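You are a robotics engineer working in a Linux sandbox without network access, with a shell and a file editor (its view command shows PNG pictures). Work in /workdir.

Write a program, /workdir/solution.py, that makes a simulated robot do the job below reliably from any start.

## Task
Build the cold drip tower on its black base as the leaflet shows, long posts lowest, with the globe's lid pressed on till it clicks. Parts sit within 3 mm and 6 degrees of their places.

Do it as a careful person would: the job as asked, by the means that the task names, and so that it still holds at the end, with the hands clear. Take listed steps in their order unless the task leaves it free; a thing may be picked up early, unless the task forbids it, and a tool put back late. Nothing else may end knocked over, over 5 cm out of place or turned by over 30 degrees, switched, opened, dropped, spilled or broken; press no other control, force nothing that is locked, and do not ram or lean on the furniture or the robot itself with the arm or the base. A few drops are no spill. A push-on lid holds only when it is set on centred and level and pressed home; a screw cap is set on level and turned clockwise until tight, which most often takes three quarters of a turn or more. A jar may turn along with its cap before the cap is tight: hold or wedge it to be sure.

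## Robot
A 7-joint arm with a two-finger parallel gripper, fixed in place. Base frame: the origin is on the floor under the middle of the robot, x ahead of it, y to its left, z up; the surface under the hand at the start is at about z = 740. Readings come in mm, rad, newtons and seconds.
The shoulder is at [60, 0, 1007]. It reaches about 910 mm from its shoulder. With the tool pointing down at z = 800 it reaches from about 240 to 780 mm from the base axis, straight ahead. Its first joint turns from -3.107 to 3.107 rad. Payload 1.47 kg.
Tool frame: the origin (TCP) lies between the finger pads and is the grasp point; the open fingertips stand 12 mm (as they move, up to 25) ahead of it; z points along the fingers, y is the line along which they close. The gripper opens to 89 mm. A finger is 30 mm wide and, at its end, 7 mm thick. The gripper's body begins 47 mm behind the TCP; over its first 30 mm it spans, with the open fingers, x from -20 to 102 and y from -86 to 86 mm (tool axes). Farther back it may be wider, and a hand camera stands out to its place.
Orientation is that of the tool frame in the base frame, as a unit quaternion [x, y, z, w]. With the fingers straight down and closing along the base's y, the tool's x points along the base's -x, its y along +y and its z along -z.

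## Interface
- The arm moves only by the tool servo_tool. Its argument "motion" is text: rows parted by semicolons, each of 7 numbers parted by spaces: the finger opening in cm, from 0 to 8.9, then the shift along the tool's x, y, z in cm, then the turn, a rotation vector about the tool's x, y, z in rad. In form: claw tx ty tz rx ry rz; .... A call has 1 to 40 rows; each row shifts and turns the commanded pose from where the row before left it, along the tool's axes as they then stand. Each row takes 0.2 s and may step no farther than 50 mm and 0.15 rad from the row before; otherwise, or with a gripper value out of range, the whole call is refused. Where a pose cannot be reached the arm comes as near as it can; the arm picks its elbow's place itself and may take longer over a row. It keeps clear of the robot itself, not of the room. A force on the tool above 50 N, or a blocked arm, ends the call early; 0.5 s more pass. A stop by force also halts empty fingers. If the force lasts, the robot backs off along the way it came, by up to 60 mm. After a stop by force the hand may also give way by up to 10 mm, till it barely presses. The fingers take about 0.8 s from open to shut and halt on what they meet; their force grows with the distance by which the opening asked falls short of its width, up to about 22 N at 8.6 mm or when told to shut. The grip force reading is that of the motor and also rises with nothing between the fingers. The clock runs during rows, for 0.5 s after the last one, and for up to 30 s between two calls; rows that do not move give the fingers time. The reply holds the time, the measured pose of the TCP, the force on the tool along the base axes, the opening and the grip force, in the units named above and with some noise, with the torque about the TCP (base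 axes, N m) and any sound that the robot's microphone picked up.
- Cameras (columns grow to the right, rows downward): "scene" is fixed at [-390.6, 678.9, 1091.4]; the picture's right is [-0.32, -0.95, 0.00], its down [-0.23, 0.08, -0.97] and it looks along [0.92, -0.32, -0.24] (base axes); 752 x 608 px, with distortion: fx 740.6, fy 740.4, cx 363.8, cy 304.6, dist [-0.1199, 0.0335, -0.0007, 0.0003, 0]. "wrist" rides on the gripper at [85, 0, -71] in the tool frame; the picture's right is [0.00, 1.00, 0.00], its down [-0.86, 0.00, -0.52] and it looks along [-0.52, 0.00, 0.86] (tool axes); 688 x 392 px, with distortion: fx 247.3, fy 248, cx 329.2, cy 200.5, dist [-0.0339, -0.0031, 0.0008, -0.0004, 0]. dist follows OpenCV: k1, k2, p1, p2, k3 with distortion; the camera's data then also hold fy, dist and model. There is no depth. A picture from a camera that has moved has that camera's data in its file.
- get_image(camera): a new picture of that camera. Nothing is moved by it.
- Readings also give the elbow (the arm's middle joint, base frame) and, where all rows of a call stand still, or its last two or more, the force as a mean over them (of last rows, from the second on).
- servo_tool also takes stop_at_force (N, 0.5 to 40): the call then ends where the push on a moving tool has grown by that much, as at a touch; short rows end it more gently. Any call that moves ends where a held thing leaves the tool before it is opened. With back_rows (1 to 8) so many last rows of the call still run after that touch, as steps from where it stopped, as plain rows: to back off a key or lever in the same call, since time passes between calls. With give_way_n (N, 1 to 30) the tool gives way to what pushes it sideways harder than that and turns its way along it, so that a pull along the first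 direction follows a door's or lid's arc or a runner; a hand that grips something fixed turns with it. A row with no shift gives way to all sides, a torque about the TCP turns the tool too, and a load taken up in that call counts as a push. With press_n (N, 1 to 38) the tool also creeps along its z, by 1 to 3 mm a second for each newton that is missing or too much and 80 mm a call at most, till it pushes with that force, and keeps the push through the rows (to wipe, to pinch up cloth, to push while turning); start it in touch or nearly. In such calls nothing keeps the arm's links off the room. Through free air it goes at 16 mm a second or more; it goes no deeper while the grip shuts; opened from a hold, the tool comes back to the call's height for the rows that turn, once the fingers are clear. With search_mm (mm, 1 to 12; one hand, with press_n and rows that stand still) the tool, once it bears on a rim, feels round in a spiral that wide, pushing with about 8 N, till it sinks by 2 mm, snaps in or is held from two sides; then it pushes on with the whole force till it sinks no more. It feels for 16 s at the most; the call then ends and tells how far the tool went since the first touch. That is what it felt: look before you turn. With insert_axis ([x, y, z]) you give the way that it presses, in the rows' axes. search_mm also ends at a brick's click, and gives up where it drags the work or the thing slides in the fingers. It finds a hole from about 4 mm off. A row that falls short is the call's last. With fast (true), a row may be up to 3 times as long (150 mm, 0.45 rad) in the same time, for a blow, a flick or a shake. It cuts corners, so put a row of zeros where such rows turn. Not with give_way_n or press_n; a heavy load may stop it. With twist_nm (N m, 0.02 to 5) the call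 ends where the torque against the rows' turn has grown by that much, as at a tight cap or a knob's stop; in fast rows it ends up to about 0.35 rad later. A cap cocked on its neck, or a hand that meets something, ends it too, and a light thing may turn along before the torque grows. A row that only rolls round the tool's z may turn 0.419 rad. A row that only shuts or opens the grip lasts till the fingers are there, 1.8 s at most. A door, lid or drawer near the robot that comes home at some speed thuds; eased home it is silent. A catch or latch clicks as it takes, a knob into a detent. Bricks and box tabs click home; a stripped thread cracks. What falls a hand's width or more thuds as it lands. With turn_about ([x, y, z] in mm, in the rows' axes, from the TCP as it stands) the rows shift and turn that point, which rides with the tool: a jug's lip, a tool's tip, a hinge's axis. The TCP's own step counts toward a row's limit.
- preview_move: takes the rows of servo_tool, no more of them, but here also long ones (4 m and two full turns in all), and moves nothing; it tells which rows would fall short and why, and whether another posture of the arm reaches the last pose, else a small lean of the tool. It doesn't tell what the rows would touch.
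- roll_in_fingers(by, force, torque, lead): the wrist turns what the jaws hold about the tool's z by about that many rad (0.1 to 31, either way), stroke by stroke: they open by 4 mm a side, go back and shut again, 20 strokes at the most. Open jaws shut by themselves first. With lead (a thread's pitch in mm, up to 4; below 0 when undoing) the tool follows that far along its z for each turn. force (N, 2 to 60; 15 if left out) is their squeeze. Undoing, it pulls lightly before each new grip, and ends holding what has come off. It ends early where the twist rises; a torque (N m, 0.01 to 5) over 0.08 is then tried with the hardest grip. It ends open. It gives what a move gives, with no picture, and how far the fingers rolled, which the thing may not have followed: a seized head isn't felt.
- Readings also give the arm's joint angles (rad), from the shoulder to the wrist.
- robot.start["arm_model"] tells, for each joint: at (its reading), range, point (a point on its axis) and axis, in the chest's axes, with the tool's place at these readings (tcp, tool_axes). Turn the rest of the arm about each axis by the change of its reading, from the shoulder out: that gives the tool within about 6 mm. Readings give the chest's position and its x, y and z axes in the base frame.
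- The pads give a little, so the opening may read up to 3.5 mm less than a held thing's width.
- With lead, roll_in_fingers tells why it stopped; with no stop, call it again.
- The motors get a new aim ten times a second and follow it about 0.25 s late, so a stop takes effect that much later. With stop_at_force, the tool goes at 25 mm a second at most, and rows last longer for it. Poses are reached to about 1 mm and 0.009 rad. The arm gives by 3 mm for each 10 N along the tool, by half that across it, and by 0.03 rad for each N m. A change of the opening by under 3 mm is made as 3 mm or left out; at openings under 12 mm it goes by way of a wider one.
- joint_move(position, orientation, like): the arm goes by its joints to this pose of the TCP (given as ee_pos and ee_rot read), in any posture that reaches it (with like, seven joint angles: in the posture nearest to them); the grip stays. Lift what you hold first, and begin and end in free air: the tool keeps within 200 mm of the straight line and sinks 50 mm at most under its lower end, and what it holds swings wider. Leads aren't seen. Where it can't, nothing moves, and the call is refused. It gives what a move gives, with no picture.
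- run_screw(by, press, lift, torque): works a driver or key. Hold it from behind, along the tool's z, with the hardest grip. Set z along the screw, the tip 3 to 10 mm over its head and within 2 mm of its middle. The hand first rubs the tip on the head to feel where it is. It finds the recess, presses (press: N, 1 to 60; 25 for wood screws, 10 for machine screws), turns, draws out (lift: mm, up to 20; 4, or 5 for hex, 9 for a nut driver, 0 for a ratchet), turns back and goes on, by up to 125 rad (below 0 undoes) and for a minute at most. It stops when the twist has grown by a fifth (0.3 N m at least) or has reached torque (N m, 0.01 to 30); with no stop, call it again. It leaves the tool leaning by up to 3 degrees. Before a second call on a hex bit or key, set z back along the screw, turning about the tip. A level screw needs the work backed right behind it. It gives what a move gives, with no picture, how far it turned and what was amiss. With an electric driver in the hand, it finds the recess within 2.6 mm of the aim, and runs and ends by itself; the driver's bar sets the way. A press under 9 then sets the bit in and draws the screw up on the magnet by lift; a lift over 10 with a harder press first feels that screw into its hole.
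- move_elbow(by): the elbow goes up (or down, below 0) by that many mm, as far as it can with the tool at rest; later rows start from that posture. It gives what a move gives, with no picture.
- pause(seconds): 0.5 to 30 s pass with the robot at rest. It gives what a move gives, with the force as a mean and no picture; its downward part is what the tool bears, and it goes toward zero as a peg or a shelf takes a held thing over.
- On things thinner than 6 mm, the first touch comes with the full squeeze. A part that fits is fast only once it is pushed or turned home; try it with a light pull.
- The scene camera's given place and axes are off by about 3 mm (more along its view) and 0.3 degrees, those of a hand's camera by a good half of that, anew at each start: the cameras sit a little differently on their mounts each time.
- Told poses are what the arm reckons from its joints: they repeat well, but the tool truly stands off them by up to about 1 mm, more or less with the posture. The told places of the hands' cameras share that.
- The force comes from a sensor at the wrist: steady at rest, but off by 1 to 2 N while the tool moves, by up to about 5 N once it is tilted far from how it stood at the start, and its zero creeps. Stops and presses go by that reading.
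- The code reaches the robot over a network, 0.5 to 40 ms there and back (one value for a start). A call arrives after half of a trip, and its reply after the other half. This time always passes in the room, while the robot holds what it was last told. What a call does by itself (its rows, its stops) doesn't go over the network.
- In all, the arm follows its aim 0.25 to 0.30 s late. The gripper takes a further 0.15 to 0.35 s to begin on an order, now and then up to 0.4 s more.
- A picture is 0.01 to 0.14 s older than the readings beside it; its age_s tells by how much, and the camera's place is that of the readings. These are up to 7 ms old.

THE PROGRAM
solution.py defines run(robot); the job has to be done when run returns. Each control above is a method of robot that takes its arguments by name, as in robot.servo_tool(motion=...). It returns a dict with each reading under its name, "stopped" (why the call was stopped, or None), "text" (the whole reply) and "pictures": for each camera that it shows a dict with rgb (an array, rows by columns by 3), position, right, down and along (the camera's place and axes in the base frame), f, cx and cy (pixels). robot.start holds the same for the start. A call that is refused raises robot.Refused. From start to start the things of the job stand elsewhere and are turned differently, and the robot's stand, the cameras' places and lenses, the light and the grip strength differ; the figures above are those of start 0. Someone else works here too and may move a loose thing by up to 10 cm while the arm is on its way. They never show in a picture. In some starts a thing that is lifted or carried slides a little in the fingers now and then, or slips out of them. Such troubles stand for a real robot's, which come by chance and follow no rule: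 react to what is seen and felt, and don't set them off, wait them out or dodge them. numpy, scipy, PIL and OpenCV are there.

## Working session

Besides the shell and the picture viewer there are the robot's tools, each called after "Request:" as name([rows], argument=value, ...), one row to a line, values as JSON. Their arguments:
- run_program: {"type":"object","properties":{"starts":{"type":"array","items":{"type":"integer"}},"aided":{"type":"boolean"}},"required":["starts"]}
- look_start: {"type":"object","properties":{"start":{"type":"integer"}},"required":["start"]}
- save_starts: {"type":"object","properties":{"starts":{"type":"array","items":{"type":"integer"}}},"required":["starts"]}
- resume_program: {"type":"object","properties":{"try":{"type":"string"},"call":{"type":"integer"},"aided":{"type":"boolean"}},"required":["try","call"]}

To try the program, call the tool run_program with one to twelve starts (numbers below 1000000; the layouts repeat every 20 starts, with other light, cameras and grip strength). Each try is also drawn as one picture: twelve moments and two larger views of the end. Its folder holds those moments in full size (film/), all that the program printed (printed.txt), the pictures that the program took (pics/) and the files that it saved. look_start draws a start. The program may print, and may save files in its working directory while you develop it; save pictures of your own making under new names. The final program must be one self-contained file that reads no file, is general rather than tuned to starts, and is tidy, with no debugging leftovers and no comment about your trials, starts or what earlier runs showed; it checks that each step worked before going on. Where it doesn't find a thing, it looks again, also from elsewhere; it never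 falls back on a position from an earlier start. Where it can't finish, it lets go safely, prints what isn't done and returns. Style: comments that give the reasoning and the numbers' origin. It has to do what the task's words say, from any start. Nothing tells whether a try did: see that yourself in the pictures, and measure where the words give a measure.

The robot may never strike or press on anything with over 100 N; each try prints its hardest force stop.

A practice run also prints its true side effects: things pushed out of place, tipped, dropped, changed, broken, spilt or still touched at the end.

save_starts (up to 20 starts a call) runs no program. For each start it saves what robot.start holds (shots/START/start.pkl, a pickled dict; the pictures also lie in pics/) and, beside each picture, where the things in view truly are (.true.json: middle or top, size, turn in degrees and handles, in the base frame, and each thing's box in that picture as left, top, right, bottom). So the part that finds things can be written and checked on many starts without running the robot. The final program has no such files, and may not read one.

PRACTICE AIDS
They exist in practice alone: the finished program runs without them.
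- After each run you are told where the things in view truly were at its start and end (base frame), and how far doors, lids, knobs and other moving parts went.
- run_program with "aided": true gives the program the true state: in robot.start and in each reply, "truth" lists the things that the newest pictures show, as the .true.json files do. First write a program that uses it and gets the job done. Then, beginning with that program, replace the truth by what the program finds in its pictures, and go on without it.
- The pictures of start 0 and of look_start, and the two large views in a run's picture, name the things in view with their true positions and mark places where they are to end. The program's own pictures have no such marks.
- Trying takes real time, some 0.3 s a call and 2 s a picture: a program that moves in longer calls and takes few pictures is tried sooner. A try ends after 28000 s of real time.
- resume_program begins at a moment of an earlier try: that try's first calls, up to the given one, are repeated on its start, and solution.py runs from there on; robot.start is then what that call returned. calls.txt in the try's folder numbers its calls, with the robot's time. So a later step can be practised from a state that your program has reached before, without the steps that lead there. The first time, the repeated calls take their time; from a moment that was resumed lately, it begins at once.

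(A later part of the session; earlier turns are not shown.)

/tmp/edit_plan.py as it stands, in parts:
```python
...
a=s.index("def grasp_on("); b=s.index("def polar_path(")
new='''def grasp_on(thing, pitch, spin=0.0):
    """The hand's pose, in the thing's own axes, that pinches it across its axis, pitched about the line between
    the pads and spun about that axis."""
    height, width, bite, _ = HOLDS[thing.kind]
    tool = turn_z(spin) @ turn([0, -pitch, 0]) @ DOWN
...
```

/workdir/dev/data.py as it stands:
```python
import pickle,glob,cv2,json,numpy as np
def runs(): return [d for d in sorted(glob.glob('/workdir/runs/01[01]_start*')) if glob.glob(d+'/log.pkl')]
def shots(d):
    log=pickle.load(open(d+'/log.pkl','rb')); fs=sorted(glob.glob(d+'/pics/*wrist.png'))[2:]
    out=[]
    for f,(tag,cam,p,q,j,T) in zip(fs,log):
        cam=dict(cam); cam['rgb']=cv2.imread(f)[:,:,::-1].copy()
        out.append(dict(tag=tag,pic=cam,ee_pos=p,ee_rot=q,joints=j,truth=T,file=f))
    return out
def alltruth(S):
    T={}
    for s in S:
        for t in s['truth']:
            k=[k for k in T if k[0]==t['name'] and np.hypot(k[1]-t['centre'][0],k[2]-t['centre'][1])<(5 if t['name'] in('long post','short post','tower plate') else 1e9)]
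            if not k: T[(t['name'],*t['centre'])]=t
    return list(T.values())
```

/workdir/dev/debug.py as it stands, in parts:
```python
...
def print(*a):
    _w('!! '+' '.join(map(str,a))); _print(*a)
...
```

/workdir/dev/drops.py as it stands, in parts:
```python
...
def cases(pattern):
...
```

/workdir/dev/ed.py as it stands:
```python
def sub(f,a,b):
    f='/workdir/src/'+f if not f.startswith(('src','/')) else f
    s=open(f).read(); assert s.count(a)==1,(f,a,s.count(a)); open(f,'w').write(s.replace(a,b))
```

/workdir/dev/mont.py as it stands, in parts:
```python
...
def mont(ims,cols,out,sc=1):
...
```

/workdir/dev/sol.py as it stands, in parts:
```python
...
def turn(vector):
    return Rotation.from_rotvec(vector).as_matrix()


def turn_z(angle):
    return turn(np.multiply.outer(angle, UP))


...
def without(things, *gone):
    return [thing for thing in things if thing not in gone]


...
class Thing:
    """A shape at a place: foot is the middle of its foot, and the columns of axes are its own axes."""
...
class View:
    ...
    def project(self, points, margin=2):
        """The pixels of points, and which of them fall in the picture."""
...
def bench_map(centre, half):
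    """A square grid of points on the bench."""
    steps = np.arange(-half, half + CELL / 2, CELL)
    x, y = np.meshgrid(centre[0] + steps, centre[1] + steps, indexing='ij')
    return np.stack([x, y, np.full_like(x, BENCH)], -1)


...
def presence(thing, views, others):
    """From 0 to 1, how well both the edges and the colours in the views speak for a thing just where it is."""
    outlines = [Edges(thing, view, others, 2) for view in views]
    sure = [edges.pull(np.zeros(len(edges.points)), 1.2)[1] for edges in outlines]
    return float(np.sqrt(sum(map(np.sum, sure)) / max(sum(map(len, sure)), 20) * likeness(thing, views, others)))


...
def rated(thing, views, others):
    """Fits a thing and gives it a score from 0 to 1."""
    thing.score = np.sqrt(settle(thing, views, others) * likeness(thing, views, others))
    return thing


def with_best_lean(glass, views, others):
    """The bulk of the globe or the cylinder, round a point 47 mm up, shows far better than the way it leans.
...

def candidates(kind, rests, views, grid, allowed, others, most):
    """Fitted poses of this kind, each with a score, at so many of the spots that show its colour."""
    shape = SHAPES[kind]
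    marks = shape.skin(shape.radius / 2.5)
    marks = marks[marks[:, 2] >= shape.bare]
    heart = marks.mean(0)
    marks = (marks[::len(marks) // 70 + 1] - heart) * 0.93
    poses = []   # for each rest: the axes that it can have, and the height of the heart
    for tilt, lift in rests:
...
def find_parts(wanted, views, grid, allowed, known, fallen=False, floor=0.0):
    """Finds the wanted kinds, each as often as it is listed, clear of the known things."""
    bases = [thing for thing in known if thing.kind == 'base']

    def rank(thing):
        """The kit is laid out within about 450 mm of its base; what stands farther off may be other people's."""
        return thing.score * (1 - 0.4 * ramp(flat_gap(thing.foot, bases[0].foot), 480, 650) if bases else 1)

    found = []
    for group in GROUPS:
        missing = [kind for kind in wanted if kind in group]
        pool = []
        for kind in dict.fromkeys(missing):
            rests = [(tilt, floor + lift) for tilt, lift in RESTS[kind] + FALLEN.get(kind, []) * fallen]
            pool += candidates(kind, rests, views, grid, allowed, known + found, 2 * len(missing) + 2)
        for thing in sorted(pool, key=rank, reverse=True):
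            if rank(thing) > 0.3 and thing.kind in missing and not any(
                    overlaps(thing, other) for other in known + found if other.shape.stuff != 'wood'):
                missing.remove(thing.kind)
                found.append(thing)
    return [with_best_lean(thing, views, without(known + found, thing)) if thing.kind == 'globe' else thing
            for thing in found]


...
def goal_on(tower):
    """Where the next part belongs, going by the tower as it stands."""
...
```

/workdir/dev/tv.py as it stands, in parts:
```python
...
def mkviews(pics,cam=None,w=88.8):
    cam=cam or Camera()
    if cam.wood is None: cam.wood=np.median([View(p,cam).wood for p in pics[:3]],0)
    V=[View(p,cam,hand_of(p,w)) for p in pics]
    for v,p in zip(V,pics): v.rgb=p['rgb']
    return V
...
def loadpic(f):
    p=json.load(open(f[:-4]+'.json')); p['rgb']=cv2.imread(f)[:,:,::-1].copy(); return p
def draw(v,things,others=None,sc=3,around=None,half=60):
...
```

```bash
cd /workdir; cat src/[0-9]*.py > dev/sol.py; cd dev; cat rec.py tv.py ends.py; time python3 drops.py '020_*'
```

```text
from tv import *
def load(run):
    REC,PICS,CALLS=pickle.load(open('/workdir/runs/%s/rec.pkl'%run,'rb')); return REC,PICS,CALLS
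def view_of(PICS,n,offset=None,wood=None,hand=None):
    p=dict(PICS[n]); p['rgb']=cv2.imdecode(p['jpg'],1)[:,:,::-1].copy()
    cam=Camera(); cam.wood=wood
    if offset is not None: cam.offset=offset
    hand=hand or hand_of(p)
    v=View(p,cam,hand if p['camera']=='wrist' else None); v.rgb=p['rgb']; v.hand=hand; v.truth=p['truth']; return v
def calls(CALLS,a,b):
    for n,name,k,o in CALLS:
        if a<=n<=b: print(n,name,k,'t',o.get('clock'),o.get('ee_pos'),'F',o.get('wrist_force'),'w',o.get('width'),'ff',o.get('finger_force'),o.get('heard') or '',(o.get('stopped') or '')[:60])
import sys; sys.path.insert(0,'/workdir/dev')
from data import *; from sol import *; from mont import mont
np.set_printoptions(precision=2,suppress=True,linewidth=170)
NAMES={'tower base':'base','small carafe':'carafe','long post':'long post','short post':'short post','tower plate':'plate','grounds cylinder':'cylinder','filter disc':'disc','drip spreader':'spreader','water globe':'globe','globe lid':'lid','drip valve rod':'rod'}
RC=np.array([[0,1,0],[-0.8572,0,-0.515],[-0.515,0,0.8572]])
def hand_of(p,w=88.8):
    R=Rotation.from_matrix(np.array([p['right'],p['down'],p['along']]).T@RC).as_matrix(); return np.array(p['position'])-R@[85,0,-71.],R,w
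def mkviews(pics,cam=None,w=88.8):
    cam=cam or Camera()
    if cam.wood is None: cam.wood=np.median([View(p,cam).wood for p in pics[:3]],0)
    V=[View(p,cam,hand_of(p,w)) for p in pics]
    for v,p in zip(V,pics): v.rgb=p['rgb']
    return V
def thing_of(t):
    k=NAMES[t['name']]; H=SHAPES[k].height
    x=Thing(k,[t['centre'][0],t['centre'][1],t['foot_top_z'][0]],turn_z(np.radians(t['yaw']+90))); x.t=t; return x
def loadpic(f):
    p=json.load(open(f[:-4]+'.json')); p['rgb']=cv2.imread(f)[:,:,::-1].copy(); return p
def draw(v,things,others=None,sc=3,around=None,half=60):
    im=cv2.resize(v.rgb[:,:,::-1],None,fx=sc,fy=sc,interpolation=cv2.INTER_CUBIC).copy()
    cs,_=cv2.findContours(v.open,cv2.RETR_LIST,cv2.CHAIN_APPROX_SIMPLE); cv2.drawContours(im,[c*sc for c in cs],-1,(255,128,0),1)
    for t in things:
        if isinstance(t.shape,Block):
            c=np.array([[x,y,z] for x in(-1,1) for y in(-1,1) for z in(0,2)])*t.shape.half
            for i in range(8):
                for j in range(i):
                    if bin(i^j).count('1')==1:
                        uv,ok=v.project(t.place(np.linspace(c[i],c[j],40)))
                        for p in uv[ok]: cv2.circle(im,tuple(((p+.5)*sc).astype(int).tolist()),1,(255,0,255),-1)
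            continue
        if not v.project(t.middle,margin=-40)[1]: continue
        e=Edges(t,v,things if others is None else others,3); uv=v.project(e.points)[0]; s=e.pull(np.zeros(len(uv)),1.0)[1]
        for p,q in zip(uv,s): cv2.circle(im,tuple(((p+.5)*sc).astype(int).tolist()),1,(0,int(255*min(1,q*1.5)),int(255*(1-min(1,q*1.5)))),-1)
    if around is not None:
        u=((v.project(around)[0])*sc).astype(int); im=cv2.getRectSubPix(im,(2*half*sc,2*half*sc),(float(u[0]),float(u[1])))
    return im
# crops round a point from the wrist pictures after a call number
import sys; from rec import *
def crops(run,point,after,n=4,half=70,sc=2,things=()):
    REC,PICS,CALLS=load(run); ims=[]
    off,wood=REC[-1]['offset'],REC[-1]['wood']
    for k in sorted(PICS):
        if k<=after: continue
        v=view_of(PICS,k,off,wood)
        if v.shows(np.array(point,float)[None])[0] and np.linalg.norm(v.pose()[0]-point)<420:
            im=draw(v,list(things),sc=sc,around=np.array(point,float),half=half); cv2.putText(im,'%s %d'%(run[-3:],k),(3,14),0,.5,(255,0,0),1); ims.append(im)
            if len(ims)==n: break
    while len(ims)<n: ims.append(np.zeros((2*half*sc,2*half*sc,3),np.uint8))
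    return ims
def lastdrop(run):
    L=open('/workdir/runs/%s/log.txt'%run).read().splitlines(); i=max(i for i,l in enumerate(L) if l.startswith('DROP'))
    for l in L[i::-1]:
        t=l.split()
        if t and t[0].isdigit(): return int(t[0])+1
if __name__=='__main__':
    ims=[]
    for s,p in [(220,[180,537,759]),(222,[723,394,771]),(224,[264,519,759]),(233,[575,198,768])]:
        r='020_start%d'%s; ims+=crops(r,p,lastdrop(r))
    mont(ims,4,'/tmp/v/a.png'); ims=[]
    for s,p in [(221,[402,383,795]),(231,[490,357,754]),(232,[457,303,764]),(223,[517,182,749])]:
        r='020_start%d'%s; ims+=crops(r,p,lastdrop(r))
    mont(ims,4,'/tmp/v/b.png')
020_start220 40 carafe true ([761.0, 29.0, 771.0], 106) moved 103 | 0.59 err [0. 0. 0.] tilt 107 1s
020_start220 114 long post true ([180.0, 537.0, 759.0], 90) moved 82 | 0.63 err [ 2. 23.  1.] tilt 90 1s
020_start221 71 long post true ([121.0, 623.0, 809.0], 0) moved 1 | 0.73 err [-1.  0.  0.] tilt 0 1s
020_start221 130 plate true ([402.0, 383.0, 796.0], 47) moved 54 | 0.35 err [-210.   18.  -26.] tilt 12 1s
020_start222 44 carafe true ([723.0, 394.0, 771.0], 106) moved 105 | 0.58 err [1. 2. 1.] tilt 107 0s
020_start223 64 long post true ([517.0, 182.0, 749.0], 90) moved 90 | 0.77 err [-1.  1. -0.] tilt 90 1s
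020_start224 153 plate true ([506.0, 477.0, 746.0], 0) moved 107 | 0.70 err [-0.  1.  0.] tilt 0 0s
020_start224 215 disc true ([587.0, -92.0, 757.0], 0) moved 73 | 0.57 err [-1.  1.  0.] tilt 0 0s
020_start224 283 short post true ([264.0, 519.0, 759.0], 90) moved 45 | 0.58 err [-2.  8.  0.] tilt 90 0s
020_start225 148 spreader true ([606.0, -390.0, 748.0], 0) moved 60 | 0.80 err [ 0. -0.  0.] tilt 0 0s
020_start226 39 carafe true ([587.0, -256.0, 777.0], 0) moved 91 | 0.57 err [ 0. -1.  0.] tilt 0 1s
020_start226 150 cylinder true ([668.0, 14.0, 768.0], 70) moved 72 | 0.56 err [0. 0. 1.] tilt 70 1s
020_start226 889 plate true ([454.0, 218.0, 746.0], 0) moved 37 | 0.76 err [-1. -0.  0.] tilt 0 0s
020_start226 930 globe true ([349.0, -165.0, 788.0], 0) moved 1 | 0.61 err [-0.  0.  0.] tilt 0 2s
020_start226 969 lid true ([376.0, -15.0, 749.0], 0) moved 121 | 0.62 err [0. 1. 0.] tilt 0 0s
020_start231 39 globe true ([486.0, 505.0, 800.0], 0) moved 93 | 0.56 err [-0.  1.  1.] tilt 0 2s
020_start231 164 plate true ([480.0, 568.0, 746.0], 0) moved 45 | 0.74 err [-0.  0.  0.] tilt 0 0s
020_start231 203 cylinder true ([707.0, 311.0, 768.0], 71) moved 218 | 1s
020_start231 240 cylinder true None  | 1s
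020_start231 264 cylinder true ([748.0, 324.0, 767.0], 90) moved 26 | 0.52 err [ 0.  1. -0.] tilt 89 1s
020_start231 379 disc true ([490.0, 357.0, 754.0], 119) moved 116 | 0s
020_start232 47 globe true ([645.0, 164.0, 783.0], 20) moved 85 | 0.63 err [ 0. -1. -0.] tilt 20 2s
020_start232 280 globe true ([801.0, -89.0, 783.0], 20) moved 305 | 1s
020_start232 335 lid true ([564.0, 30.0, 749.0], 0) moved 12 | 0.73 err [-0.  0.  0.] tilt 0 1s
020_start232 383 rod true ([457.0, 303.0, 764.0], 89) moved 33 | 0s
020_start233 124 plate true ([480.0, 563.0, 746.0], 0) moved 104 | 0.75 err [ 2. -0.  0.] tilt 0 0s
020_start233 161 cylinder true ([575.0, 198.0, 768.0], 70) moved 112 | 0.52 err [ 0. -0.  1.] tilt 70 1s
020_start234 107 plate true ([451.0, 508.0, 746.0], 0) moved 65 | 0.76 err [-0. -1.  0.] tilt 0 0s
020_start234 160 disc true ([401.0, 66.0, 757.0], 0) moved 31 | 0.54 err [-1. -0.  0.] tilt 0 1s
020_start234 310 lid true ([500.0, 105.0, 749.0], 0) moved 12 | 0.70 err [-1.  0.  0.] tilt 0 1s
020_start235 102 plate true ([644.0, 269.0, 746.0], 0) moved 32 | 0.76 err [ 0. -1.  0.] tilt 0 0s
020_start235 139 cylinder true ([142.0, 139.0, 73.0], 90) moved 342 | 1s
real	0m27.662s
user	0m27.651s
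sys	0m0.191s
```

```bash
cd /workdir/dev; mkdir -p /tmp/v; cat > t30.py <<'E'
from drops import *
ims=[]
for pat,kd in (('020_start220','long post'),('020_start224','short post'),('020_start231','disc'),('020_start221','plate')):
  for run,kind,ks,views,known,point,t in cases(pat):
    if kind!=kd: continue
    grid=bench_map(point,200)
    f=find_parts([kind],views[:4],grid,np.ones(grid.shape[:2],bool),known,True)
    for v in views[:4]:
        ims.append(draw(v,f,known+f,sc=3,around=np.array(t['centre'],float),half=55))
    print(t)
mont(ims,4,'/tmp/v/a.png')
E
python3 t30.py
```

```text
{'name': 'long post', 'centre': [180.0, 537.0, 759.0], 'size': [18.0, 18.0, 119.0], 'yaw': -5.0, 'tilt': 90, 'foot_top_z': [746.0, 772.0]}
{'name': 'short post', 'centre': [264.0, 519.0, 759.0], 'size': [18.0, 18.0, 82.0], 'yaw': 6.0, 'tilt': 90, 'foot_top_z': [750.0, 768.0]}
{'name': 'filter disc', 'centre': [490.0, 357.0, 754.0], 'size': [46.0, 46.0, 35.0], 'yaw': -15.0, 'tilt': 119, 'foot_top_z': [721.0, 787.0]}
{'name': 'tower plate', 'centre': [402.0, 383.0, 796.0], 'size': [142.0, 142.0, 12.0], 'yaw': -124.0, 'tilt': 47, 'foot_top_z': [733.0, 859.0]}
```

View /tmp/v/a.png

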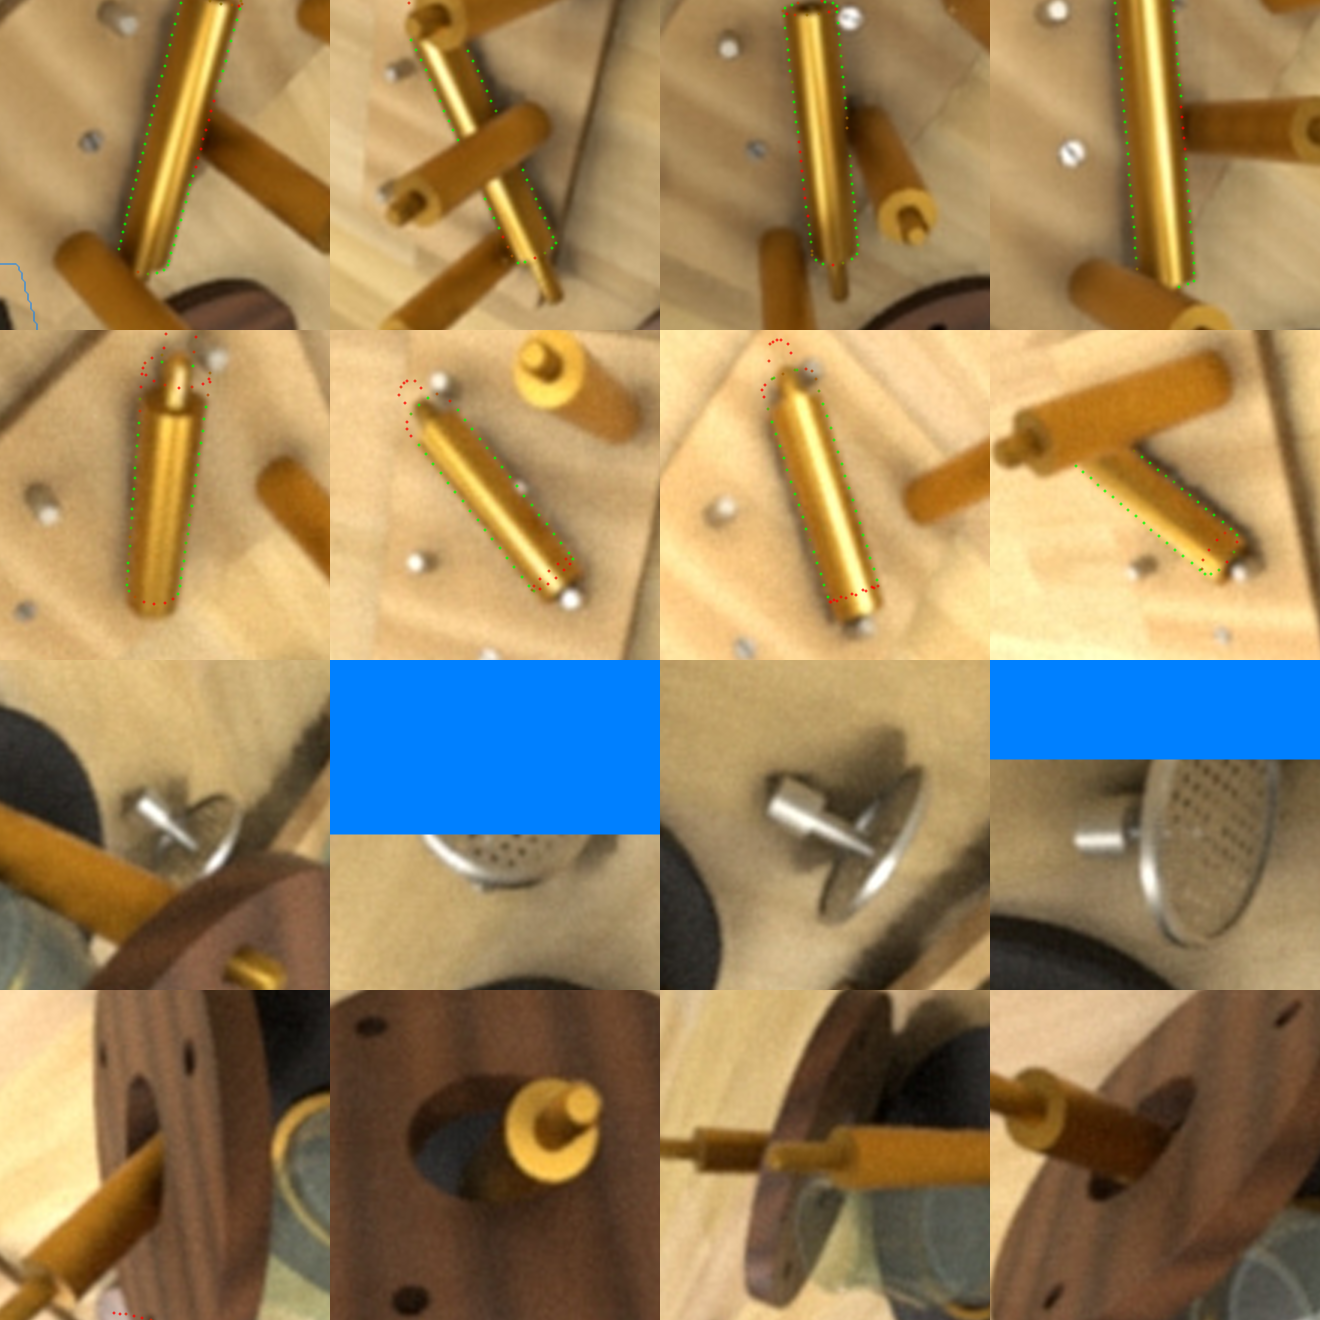

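```bash
cd /workdir/dev; cat ed.py; python3 - <<'E'
from ed import sub
f='/workdir/src/30_find.py'
sub(f,'''def candidates(kind''','''def with_best_end(post, views, others):
    """The long sides of a lying post fix all but its place along its axis and which end is which."""
    trials = [Thing(post.kind, post.middle + slide * post.axis - axes[:, 2] * post.shape.height / 2, axes)
              for axes in (post.axes, post.axes @ turn([np.pi, 0, 0])) for slide in np.arange(-27, 28, 3)]
    return rated(max(trials, key=lambda trial: presence(trial, views, others)), views, others)


def candidates(kind''')
sub(f,'''    return [with_best_lean(thing, views, without(known + found, thing)) if thing.kind == 'globe' else thing
            for thing in found]
''','''    for i, thing in enumerate(found):
        if thing.kind == 'globe':
            found[i] = with_best_lean(thing, views, without(known + found, thing))
        elif thing.kind.endswith('post') and thing.tilt > 0.5:
            found[i] = with_best_end(thing, views, without(known + found, thing))
    return found
''')
E
cat ../src/[0-9]*.py > sol.py; python3 drops.py '020_*' post; ls ../runs/018_start206/ ../runs/018_start206/pics | tail -80 | tr '\n' ' '; cat ../runs/018_start206/printed.txt; ls ../runs | tr '\n' ' '
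```

```text
def sub(f,a,b):
    f='/workdir/src/'+f if not f.startswith(('src','/')) else f
    s=open(f).read(); assert s.count(a)==1,(f,a,s.count(a)); open(f,'w').write(s.replace(a,b))
020_start220 114 long post true ([180.0, 537.0, 759.0], 90) moved 82 | 0.74 err [-0.  0.  1.] tilt 90 2s
020_start221 71 long post true ([121.0, 623.0, 809.0], 0) moved 1 | 0.73 err [-1.  0.  0.] tilt 0 1s
020_start223 64 long post true ([517.0, 182.0, 749.0], 90) moved 90 | 0.77 err [-1.  1. -0.] tilt 90 1s
020_start224 283 short post true ([264.0, 519.0, 759.0], 90) moved 45 | 0.71 err [-1. -0.  0.] tilt 90 1s
316_wrist.json 316_wrist.png 318_wrist.json 318_wrist.png 320_wrist.json 320_wrist.png 322_wrist.json 322_wrist.png 324_wrist.json 324_wrist.png 326_wrist.json 326_wrist.png 329_wrist.json 329_wrist.png 331_wrist.json 331_wrist.png 333_wrist.json 333_wrist.png 335_wrist.json 335_wrist.png 337_wrist.json 337_wrist.png 339_wrist.json 339_wrist.png 342_wrist.json 342_wrist.png 344_wrist.json 344_wrist.png 346_wrist.json 346_wrist.png 348_wrist.json 348_wrist.png 350_wrist.json 350_wrist.png 352_wrist.json 352_wrist.png 354_wrist.json 354_wrist.png 356_wrist.json 356_wrist.png 358_wrist.json 358_wrist.png 360_wrist.json 360_wrist.png 363_wrist.json 363_wrist.png 365_wrist.json 365_wrist.png 367_wrist.json 367_wrist.png 369_wrist.json 369_wrist.png 371_wrist.json 371_wrist.png 373_wrist.json 373_wrist.png 375_wrist.json 375_wrist.png 378_wrist.json 378_wrist.png 380_wrist.json 380_wrist.png 382_wrist.json 382_wrist.png 384_wrist.json 384_wrist.png 387_wrist.json 387_wrist.png 389_wrist.json 389_wrist.png 391_wrist.json 391_wrist.png 393_wrist.json 393_wrist.png 395_wrist.json 395_wrist.png 397_wrist.json 397_wrist.png 400_wrist.json 400_wrist.png Setback: the plate slipped out of the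 fingers while on the way
Setback: there is no way to take the plate
Setback: there is no way to take the plate
Setback: there is no way to take the plate
Setback: no plate is to be seen
Setback: no plate is to be seen
Setback: no plate is to be seen
Setback: no plate is to be seen
Setback: no plate is to be seen
Not done. Not on the tower: plate, globe, lid, rod. The lid has not clicked.
002_start5 003_start5 004_start5 005_start5 006_start5 007_start5 008_start5 009_start17 010_start100 010_start101 010_start102 010_start103 010_start104 010_start105 010_start106 010_start107 010_start108 010_start109 011_start110 011_start111 011_start112 011_start113 011_start114 011_start115 011_start116 011_start117 011_start118 011_start119 012_start0 013_start1 013_start10 013_start15 013_start16 013_start2 013_start3 013_start4 013_start5 013_start6 013_start7 013_start8 013_start9 014_start0 014_start11 014_start12 014_start13 014_start14 014_start17 014_start18 014_start19 014_start2 014_start3 014_start4 014_start5 015_start12 015_start21 015_start22 015_start26 015_start27 015_start28 015_start29 015_start3 015_start30 015_start35 015_start36 015_start37 017_start26 017_start28 017_start30 017_start35 017_start43 017_start44 017_start45 017_start47 017_start50 017_start53 017_start54 017_start58 018_start200 018_start201 018_start202 018_start203 018_start204 018_start205 018_start206 018_start207 018_start208 018_start209 018_start210 018_start211 020_start220 020_start221 020_start222 020_start223 020_start224 020_start225 020_start226 020_start231 020_start232 020_start233 020_start234 020_start235 
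```

```bash
cd /workdir/dev; cat > t31.py <<'E'
from tv import *
import glob
fs=sorted(glob.glob('/workdir/runs/018_start206/pics/*_wrist.png'))
ims=[]
pt=np.array([574,81,809.])
for f in fs:
    n=int(f.split('/')[-1][:3])
    if not 215<n<300: continue
    v=mkviews([loadpic(f)])[0]
    if v.project(pt)[1]:
        im=draw(v,[],sc=1,around=pt,half=130); cv2.putText(im,str(n),(3,14),0,.5,(255,0,0),1); ims.append(im)
print(len(ims))
mont(ims[:30],6,'/tmp/v/a.png')
E
python3 t31.py; tail -n +215 ../runs/018_start206/calls.txt | head -50 | cut -c1-100
```

```text
24
215 394.2 s servo_tool
216 396.7 s servo_tool
217 398.8 s servo_tool
218 400.3 s servo_tool
219 400.3 s get_image
220 406.8 s servo_tool
221 413.4 s servo_tool
222 413.4 s get_image
223 419.3 s servo_tool
224 419.3 s get_image
225 422.2 s servo_tool
226 422.2 s get_image
227 429.2 s servo_tool
228 429.2 s get_image
229 432.3 s servo_tool
230 432.3 s get_image
231 437.5 s servo_tool
232 437.5 s get_image
233 441.8 s servo_tool
234 441.8 s get_image
235 445.5 s servo_tool
236 445.5 s get_image
237 448.5 s servo_tool
238 448.5 s get_image
239 451.4 s servo_tool
240 451.4 s get_image
241 454.6 s servo_tool
242 454.6 s get_image
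243 457.6 s servo_tool
244 457.6 s get_image
245 460.6 s servo_tool
246 460.6 s get_image
247 464.5 s servo_tool
248 464.5 s get_image
249 467.3 s servo_tool
250 467.3 s get_image
251 482.6 s servo_tool
252 482.6 s get_image
253 485.9 s servo_tool
254 485.9 s get_image
255 490.3 s servo_tool
256 490.3 s get_image
257 493.5 s servo_tool
258 493.5 s get_image
259 497.8 s servo_tool
260 497.8 s get_image
261 500.7 s servo_tool
262 500.7 s get_image
263 503.7 s servo_tool
264 503.7 s get_image
```

View /tmp/v/a.png

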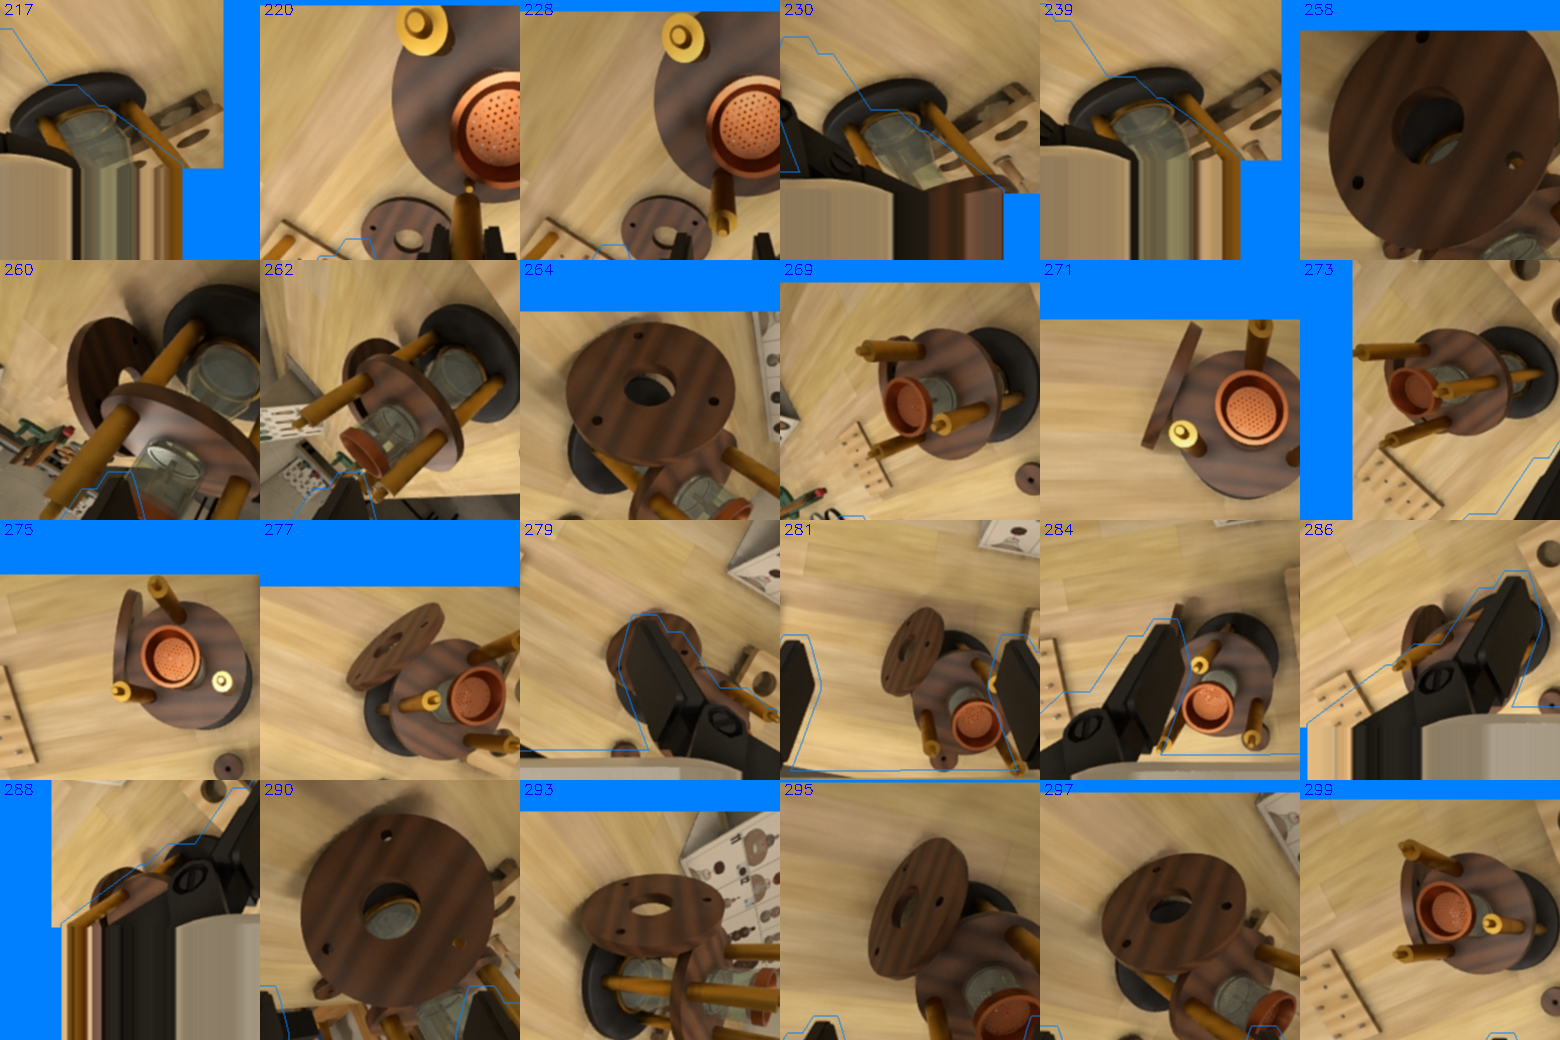

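```bash
cd /workdir/dev; cat > t31.py <<'E'
from tv import *
import glob,time
def V(ns): return mkviews([loadpic('/workdir/runs/018_start206/pics/%03d_wrist.png'%n) for n in ns])
def tower206():
    vs=V([269,271,273,275])
    best=None
    for yaw in np.radians(np.arange(0,120,4)):
        T=[Thing('base',[526,-2,740],turn_z(yaw))]
        while len(T)<12: T.append(goal_on(T))
        s=sum(presence(t,vs,T) for t in T[9:12])
        if best is None or s>best[0]: best=(s,T)
    return best[1]
if __name__=='__main__':
  T=tower206(); ims=[]
  for ns in ([258,260,262,264],[290,293,295,297],[275,277,279,281,284,286,288]):
    vs=V(ns); grid=bench_map([560,60],200); t0=time.time()
    f=find_parts(['plate'],vs,grid,np.ones(grid.shape[:2],bool),T,True)
    print(ns,[(x.score,x.middle,np.degrees(x.tilt)) for x in f],time.time()-t0)
    for v in vs[:4]: ims.append(draw(v,f+T[9:12],T+f,sc=2,around=np.array([574,81,809.]),half=100))
  mont(ims,4,'/tmp/v/a.png')
E
python3 t31.py
```

```text
[258, 260, 262, 264] [] 0.3100001811981201
[290, 293, 295, 297] [] 0.6933410167694092
[275, 277, 279, 281, 284, 286, 288] [(np.float64(0.3166478421620272), array([556.29,  44.83, 746.  ]), np.float64(1.2074182697257333e-06))] 0.9390921592712402
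```

View /tmp/v/a.png

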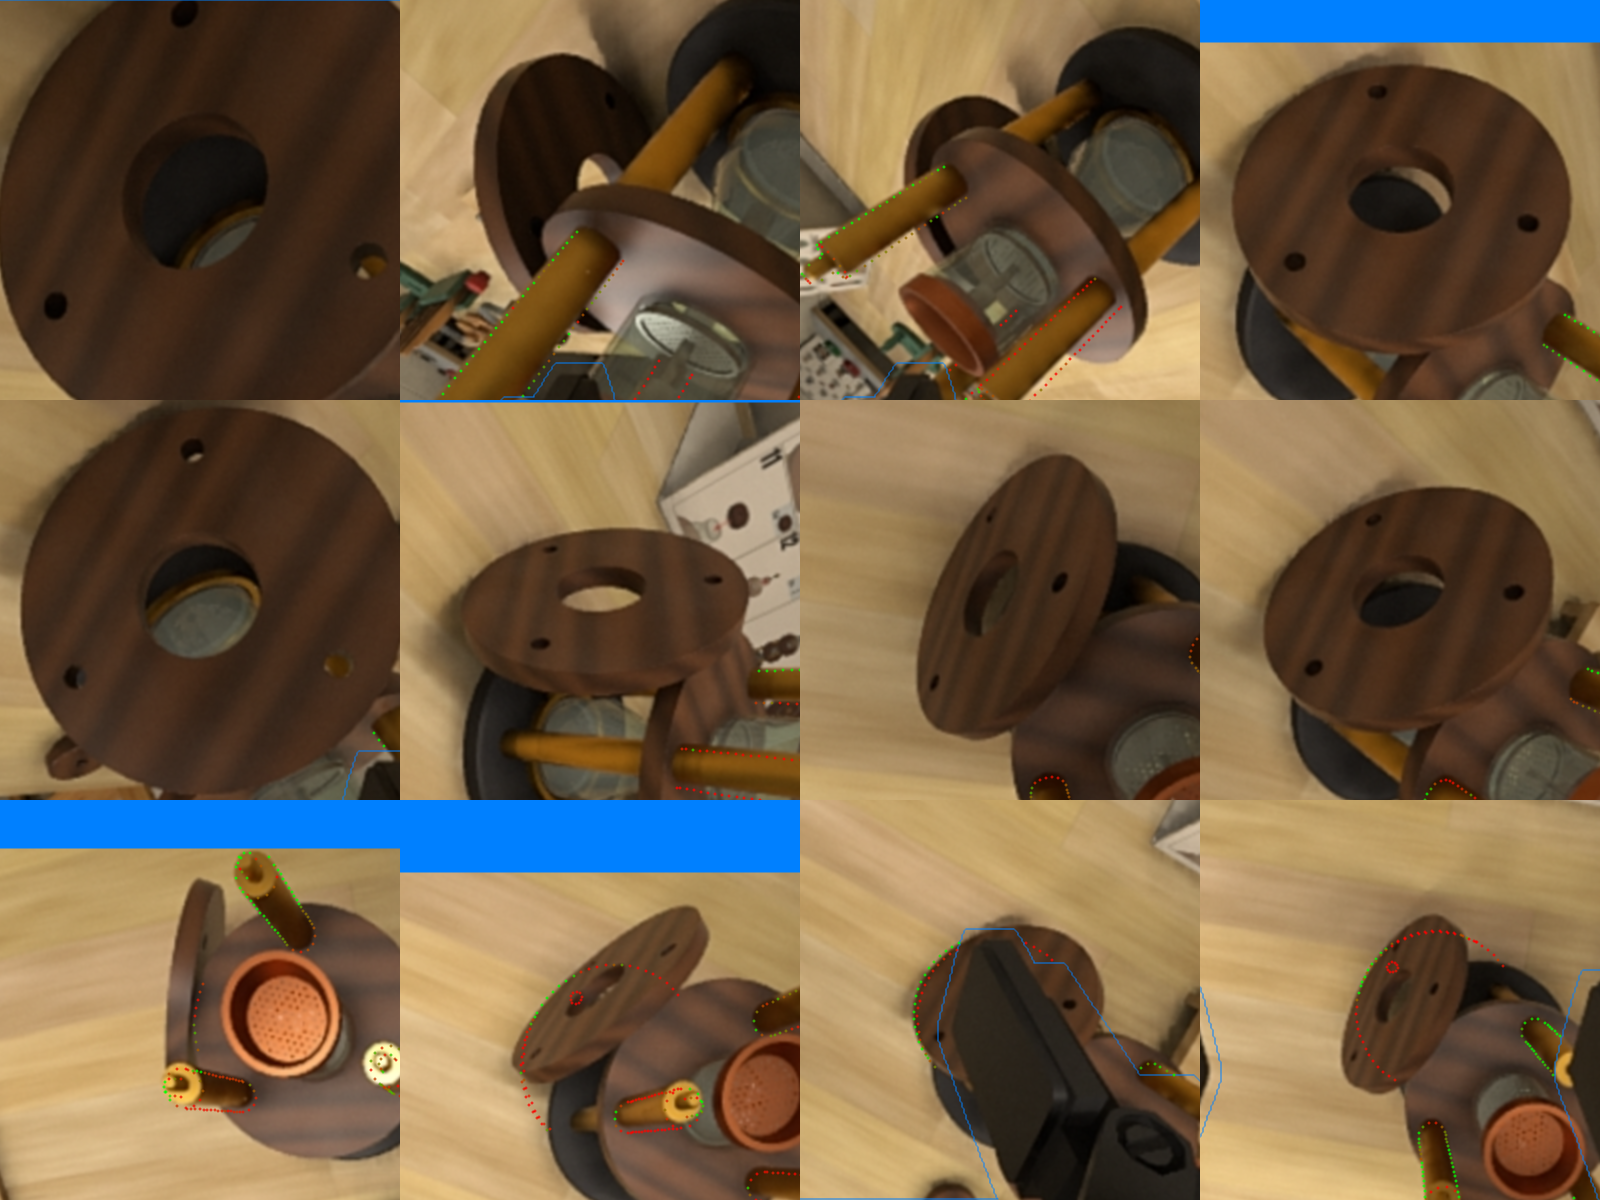

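```bash
cd /workdir/dev; cat t12.py; cat data.py; cat debug.py; cat t2.py
```

```text
from tv import *
import time
W=pickle.load(open('/workdir/dev/worlds.pkl','rb'))
def scene_of(w):
    sc=Scene(); parts=[Thing(*p) for p in w['parts']]
    sc.furniture=[Thing(*p) for p in w['furn']]
    sc.tower=[p for p in parts if p.kind=='base']; sc.loose=[p for p in parts if p.kind!='base']
    for p in sc.loose:
        if p.kind=='rod' or p.kind.endswith('post'): sc.furniture.append(Thing(p.kind.split()[-1]+' stand',np.r_[p.foot[:2],BENCH]))
    free=ndimage.distance_transform_edt(w['bench']&(round_mean(w['wood'],8)>0.6))*CELL
    sc.bare=np.dstack([w['grid'],free])[::4,::4].reshape(-1,4)
    return sc
if __name__=='__main__':
  for n in [int(a) for a in sys.argv[1:]] or sorted(W):
    sc=scene_of(W[n]); out=[]; t0=time.time()
    try:
        while len(sc.tower)<len(STEPS):
            thing,stance,place=sc.next_move()
            sc.loose.remove(thing)
            if place: sc.loose.append(place); sc.set_aside.append(thing.kind); sc.foreseen=False; out.append('ASIDE(%s %.1f -> %s)'%(thing.kind,stance.cost,np.round(to_polar(place.foot,DOWN)[:2]*[1,57]-[0,57*to_polar(sc.tower[0].foot,DOWN)[1]])))
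            else: sc.tower.append(goal_on(sc.tower)); out.append('%s %.1f'%(thing.kind[:3],stance.cost) if stance.cost>1.5 else '.')
    except Trouble as e: out.append('TROUBLE %s'%e)
    print(n,'%.0fs'%(time.time()-t0),' '.join(out),flush=True)
import pickle,glob,cv2,json,numpy as np
def runs(): return [d for d in sorted(glob.glob('/workdir/runs/01[01]_start*')) if glob.glob(d+'/log.pkl')]
def shots(d):
    log=pickle.load(open(d+'/log.pkl','rb')); fs=sorted(glob.glob(d+'/pics/*wrist.png'))[2:]
    out=[]
    for f,(tag,cam,p,q,j,T) in zip(fs,log):
        cam=dict(cam); cam['rgb']=cv2.imread(f)[:,:,::-1].copy()
        out.append(dict(tag=tag,pic=cam,ee_pos=p,ee_rot=q,joints=j,truth=T,file=f))
    return out
def alltruth(S):
    T={}
    for s in S:
        for t in s['truth']:
            k=[k for k in T if k[0]==t['name'] and np.hypot(k[1]-t['centre'][0],k[2]-t['centre'][1])<(5 if t['name'] in('long post','short post','tower plate') else 1e9)]
            if not k: T[(t['name'],*t['centre'])]=t
    return list(T.values())


# ======== development wrapper
import pickle as _pk, time as _time
np.set_printoptions(precision=1, suppress=True, linewidth=200)
_N={'tower base':'base','small carafe':'carafe','long post':'long post','short post':'short post','tower plate':'plate','grounds cylinder':'cylinder','filter disc':'disc','drip spreader':'spreader','water globe':'globe','globe lid':'lid','drip valve rod':'rod'}
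class _Spy:
    def __init__(s,r): s.r=r; s.start=r.start; s.Refused=r.Refused; s.n=0; s.truth=[]; s.pic=0
    def __getattr__(s,name):
        def call(**k):
            out=getattr(s.r,name)(**k); s.n+=1
            _CALLS.append((s.n,name,{a:(b if a!='motion' else b.count(';')+1) for a,b in k.items()},{a:b for a,b in out.items() if a not in('pictures','truth','text')}))
            if name=='get_image':
                s.pic=s.n
                pic=dict(out['pictures'][k['camera']]); pic['jpg']=cv2.imencode('.jpg',pic.pop('rgb')[:,:,::-1].copy(),[cv2.IMWRITE_JPEG_QUALITY,95,cv2.IMWRITE_JPEG_SAMPLING_FACTOR,cv2.IMWRITE_JPEG_SAMPLING_FACTOR_444])[1]
                pic['camera']=k['camera']; pic['hand']=(out.get('ee_pos'),out.get('ee_rot'),out.get('width')); pic['truth']=out.get('truth'); _PICS[s.n]=pic
                if 'truth' in out: t=out['truth']; s.truth=t['things'] if isinstance(t,dict) else t
            else:
                if out.get('heard'): _w('    HEARD %d %s'%(s.n,out['heard']))
                if out.get('stopped') and 'as much as was asked' not in out['stopped']: _w('    STOP %d %s'%(s.n,out['stopped'][:150]))
            return out
        return call
_L=[]; _REC=[]; _PICS={}; _CALLS=[]
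def _w(t): _L.append(t); open('log.txt','a').write(t+'\n')
def _err(job,thing):
    c=[t for t in job.arm.robot.truth if _N.get(t['name'])==thing.kind]
    if not c: return ''
    mid=thing.middle+(6*UP if thing.kind=='base' else 0)
    t=min(c,key=lambda t:np.linalg.norm(mid-t['centre']))
    y=' yaw %.1f'%np.degrees(wrap(thing.yaw-np.radians(t['yaw']+90),np.radians(120))) if thing.kind in('base','plate') else ''
    return ' ERR%s tilt %.0f/%d%s'%(mid-t['centre'],np.degrees(thing.tilt),t['tilt'],y)
def _log(job,tag,thing=None,view=None,trial=None,quiet=False,**k):
    if quiet: return
    if tag=='found': k['at']=thing.middle
    if tag=='plan': k['cam']=job.arm.camera.offset[:3]; k['t']=job.arm.reply['clock']; k['cpu']=_time.process_time()
    txt=' '.join('%s %s'%(a,('%.2f'%b if isinstance(b,float) else b)) for a,b in k.items())
    if view is not None: txt+=_err(job,thing)+(' TRIAL'+_err(job,trial) if trial else '')
    if tag in('touch','search','press','gripped'): txt+=' F%s w%.1f'%(np.array(job.arm.reply['wrist_force']),job.arm.width)
    _w('%s%d %s %s %s'%('' if tag=='plan' else '  ',job.arm.robot.n,tag,thing.kind if thing else '',txt))
    if view is not None:
        dump=lambda t:(t.kind,t.foot.copy(),t.axes.copy())
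        _REC.append(dict(tag=tag,pic=job.arm.robot.pic,thing=dump(thing),things=[dump(t) for t in job.things()],held=job.held and dump(job.held),hand=(job.arm.tcp,job.arm.tool,job.arm.width),offset=job.arm.camera.offset,wood=job.arm.camera.wood,truth=job.arm.robot.truth))
Job.log=_log
_run=run; _print=print
def print(*a):
    _w('!! '+' '.join(map(str,a))); _print(*a)
def run(robot):
    t0=_time.time()
    try: _run(_Spy(robot))
    finally: _pk.dump((_REC,_PICS,_CALLS),open('rec.pkl','wb')); _w('real time %.0f cpu %.0f'%(_time.time()-t0,_time.process_time()))
from tv import *
import time
KIT=['base','carafe']+['long post','short post']*3+['plate']*2+['cylinder','disc','spreader','globe','lid','rod']
ims=[]
for d in [runs()[int(a)] for a in sys.argv[1:]] or runs():
    S=shots(d)[:8]; V=mkviews([s['pic'] for s in S]); TT=alltruth(S); t0=time.time()
    b=[t for t in TT if t['name']=='tower base'][0]['centre']
    grid=bench_map(b,640); bench=find_bench(V,grid); L=find_leaflets(V,grid,bench); t1=time.time()
    allowed=bench.copy()
    for l in L:
        q=(grid-l.foot)@turn_z(l.yaw); allowed&=~((abs(q[...,0])<230)&(q[...,1]>0))
    F=find_parts(['base','plate','plate'],V,grid,allowed,L); fit([(f,freedom(3,0,0,.05)) for f in F],V,F,mount=freedom(1.2,2.5,.003,.003)); F+=find_parts([k for k in KIT if k not in('base','plate')],V,grid,allowed,L+F); t2=time.time(); R=find_rack(V,grid,allowed)
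    out=[]
    for t in TT:
        c=[f for f in F if f.kind==NAMES[t['name']]]
        if not c: out.append('MISSING '+t['name']); continue
        f=min(c,key=lambda f:flat_gap(f.middle,t['centre'])); p=f.place(f.shape.skin(3)); mid=(p.min(0)+p.max(0))/2; e=mid-t['centre']; e[2]=(p[:,2].min()-t['foot_top_z'][0])*(t['tilt']<5)
        ye=np.degrees(wrap(f.yaw-np.radians(t['yaw']+90),np.radians(120))) if f.kind in('base','plate') else 0
        if np.linalg.norm(e)>4.5 or abs(np.degrees(f.tilt)-t['tilt'])>3 or abs(ye)>1.5 or f.score<0.45: out.append(f"{f.kind} e{e} tilt {np.degrees(f.tilt):.0f}/{t['tilt']} yaw {ye:.1f} s{f.score:.2f}")
    print(d[-3:],'%.1f %.1f %.1f'%(t1-t0,t2-t1,time.time()-t2),len(L),'rack',len(R),out,' '.join('%s %.2f'%(f.kind[:3],f.score) for f in F if f.kind in('cylinder','globe','carafe','disc','rod')))
    ims.append(cv2.resize(draw(V[5],F+L+R,sc=2),None,fx=.5,fy=.5,interpolation=cv2.INTER_AREA))
mont(ims[:8],2,'/tmp/v/a.png')
```

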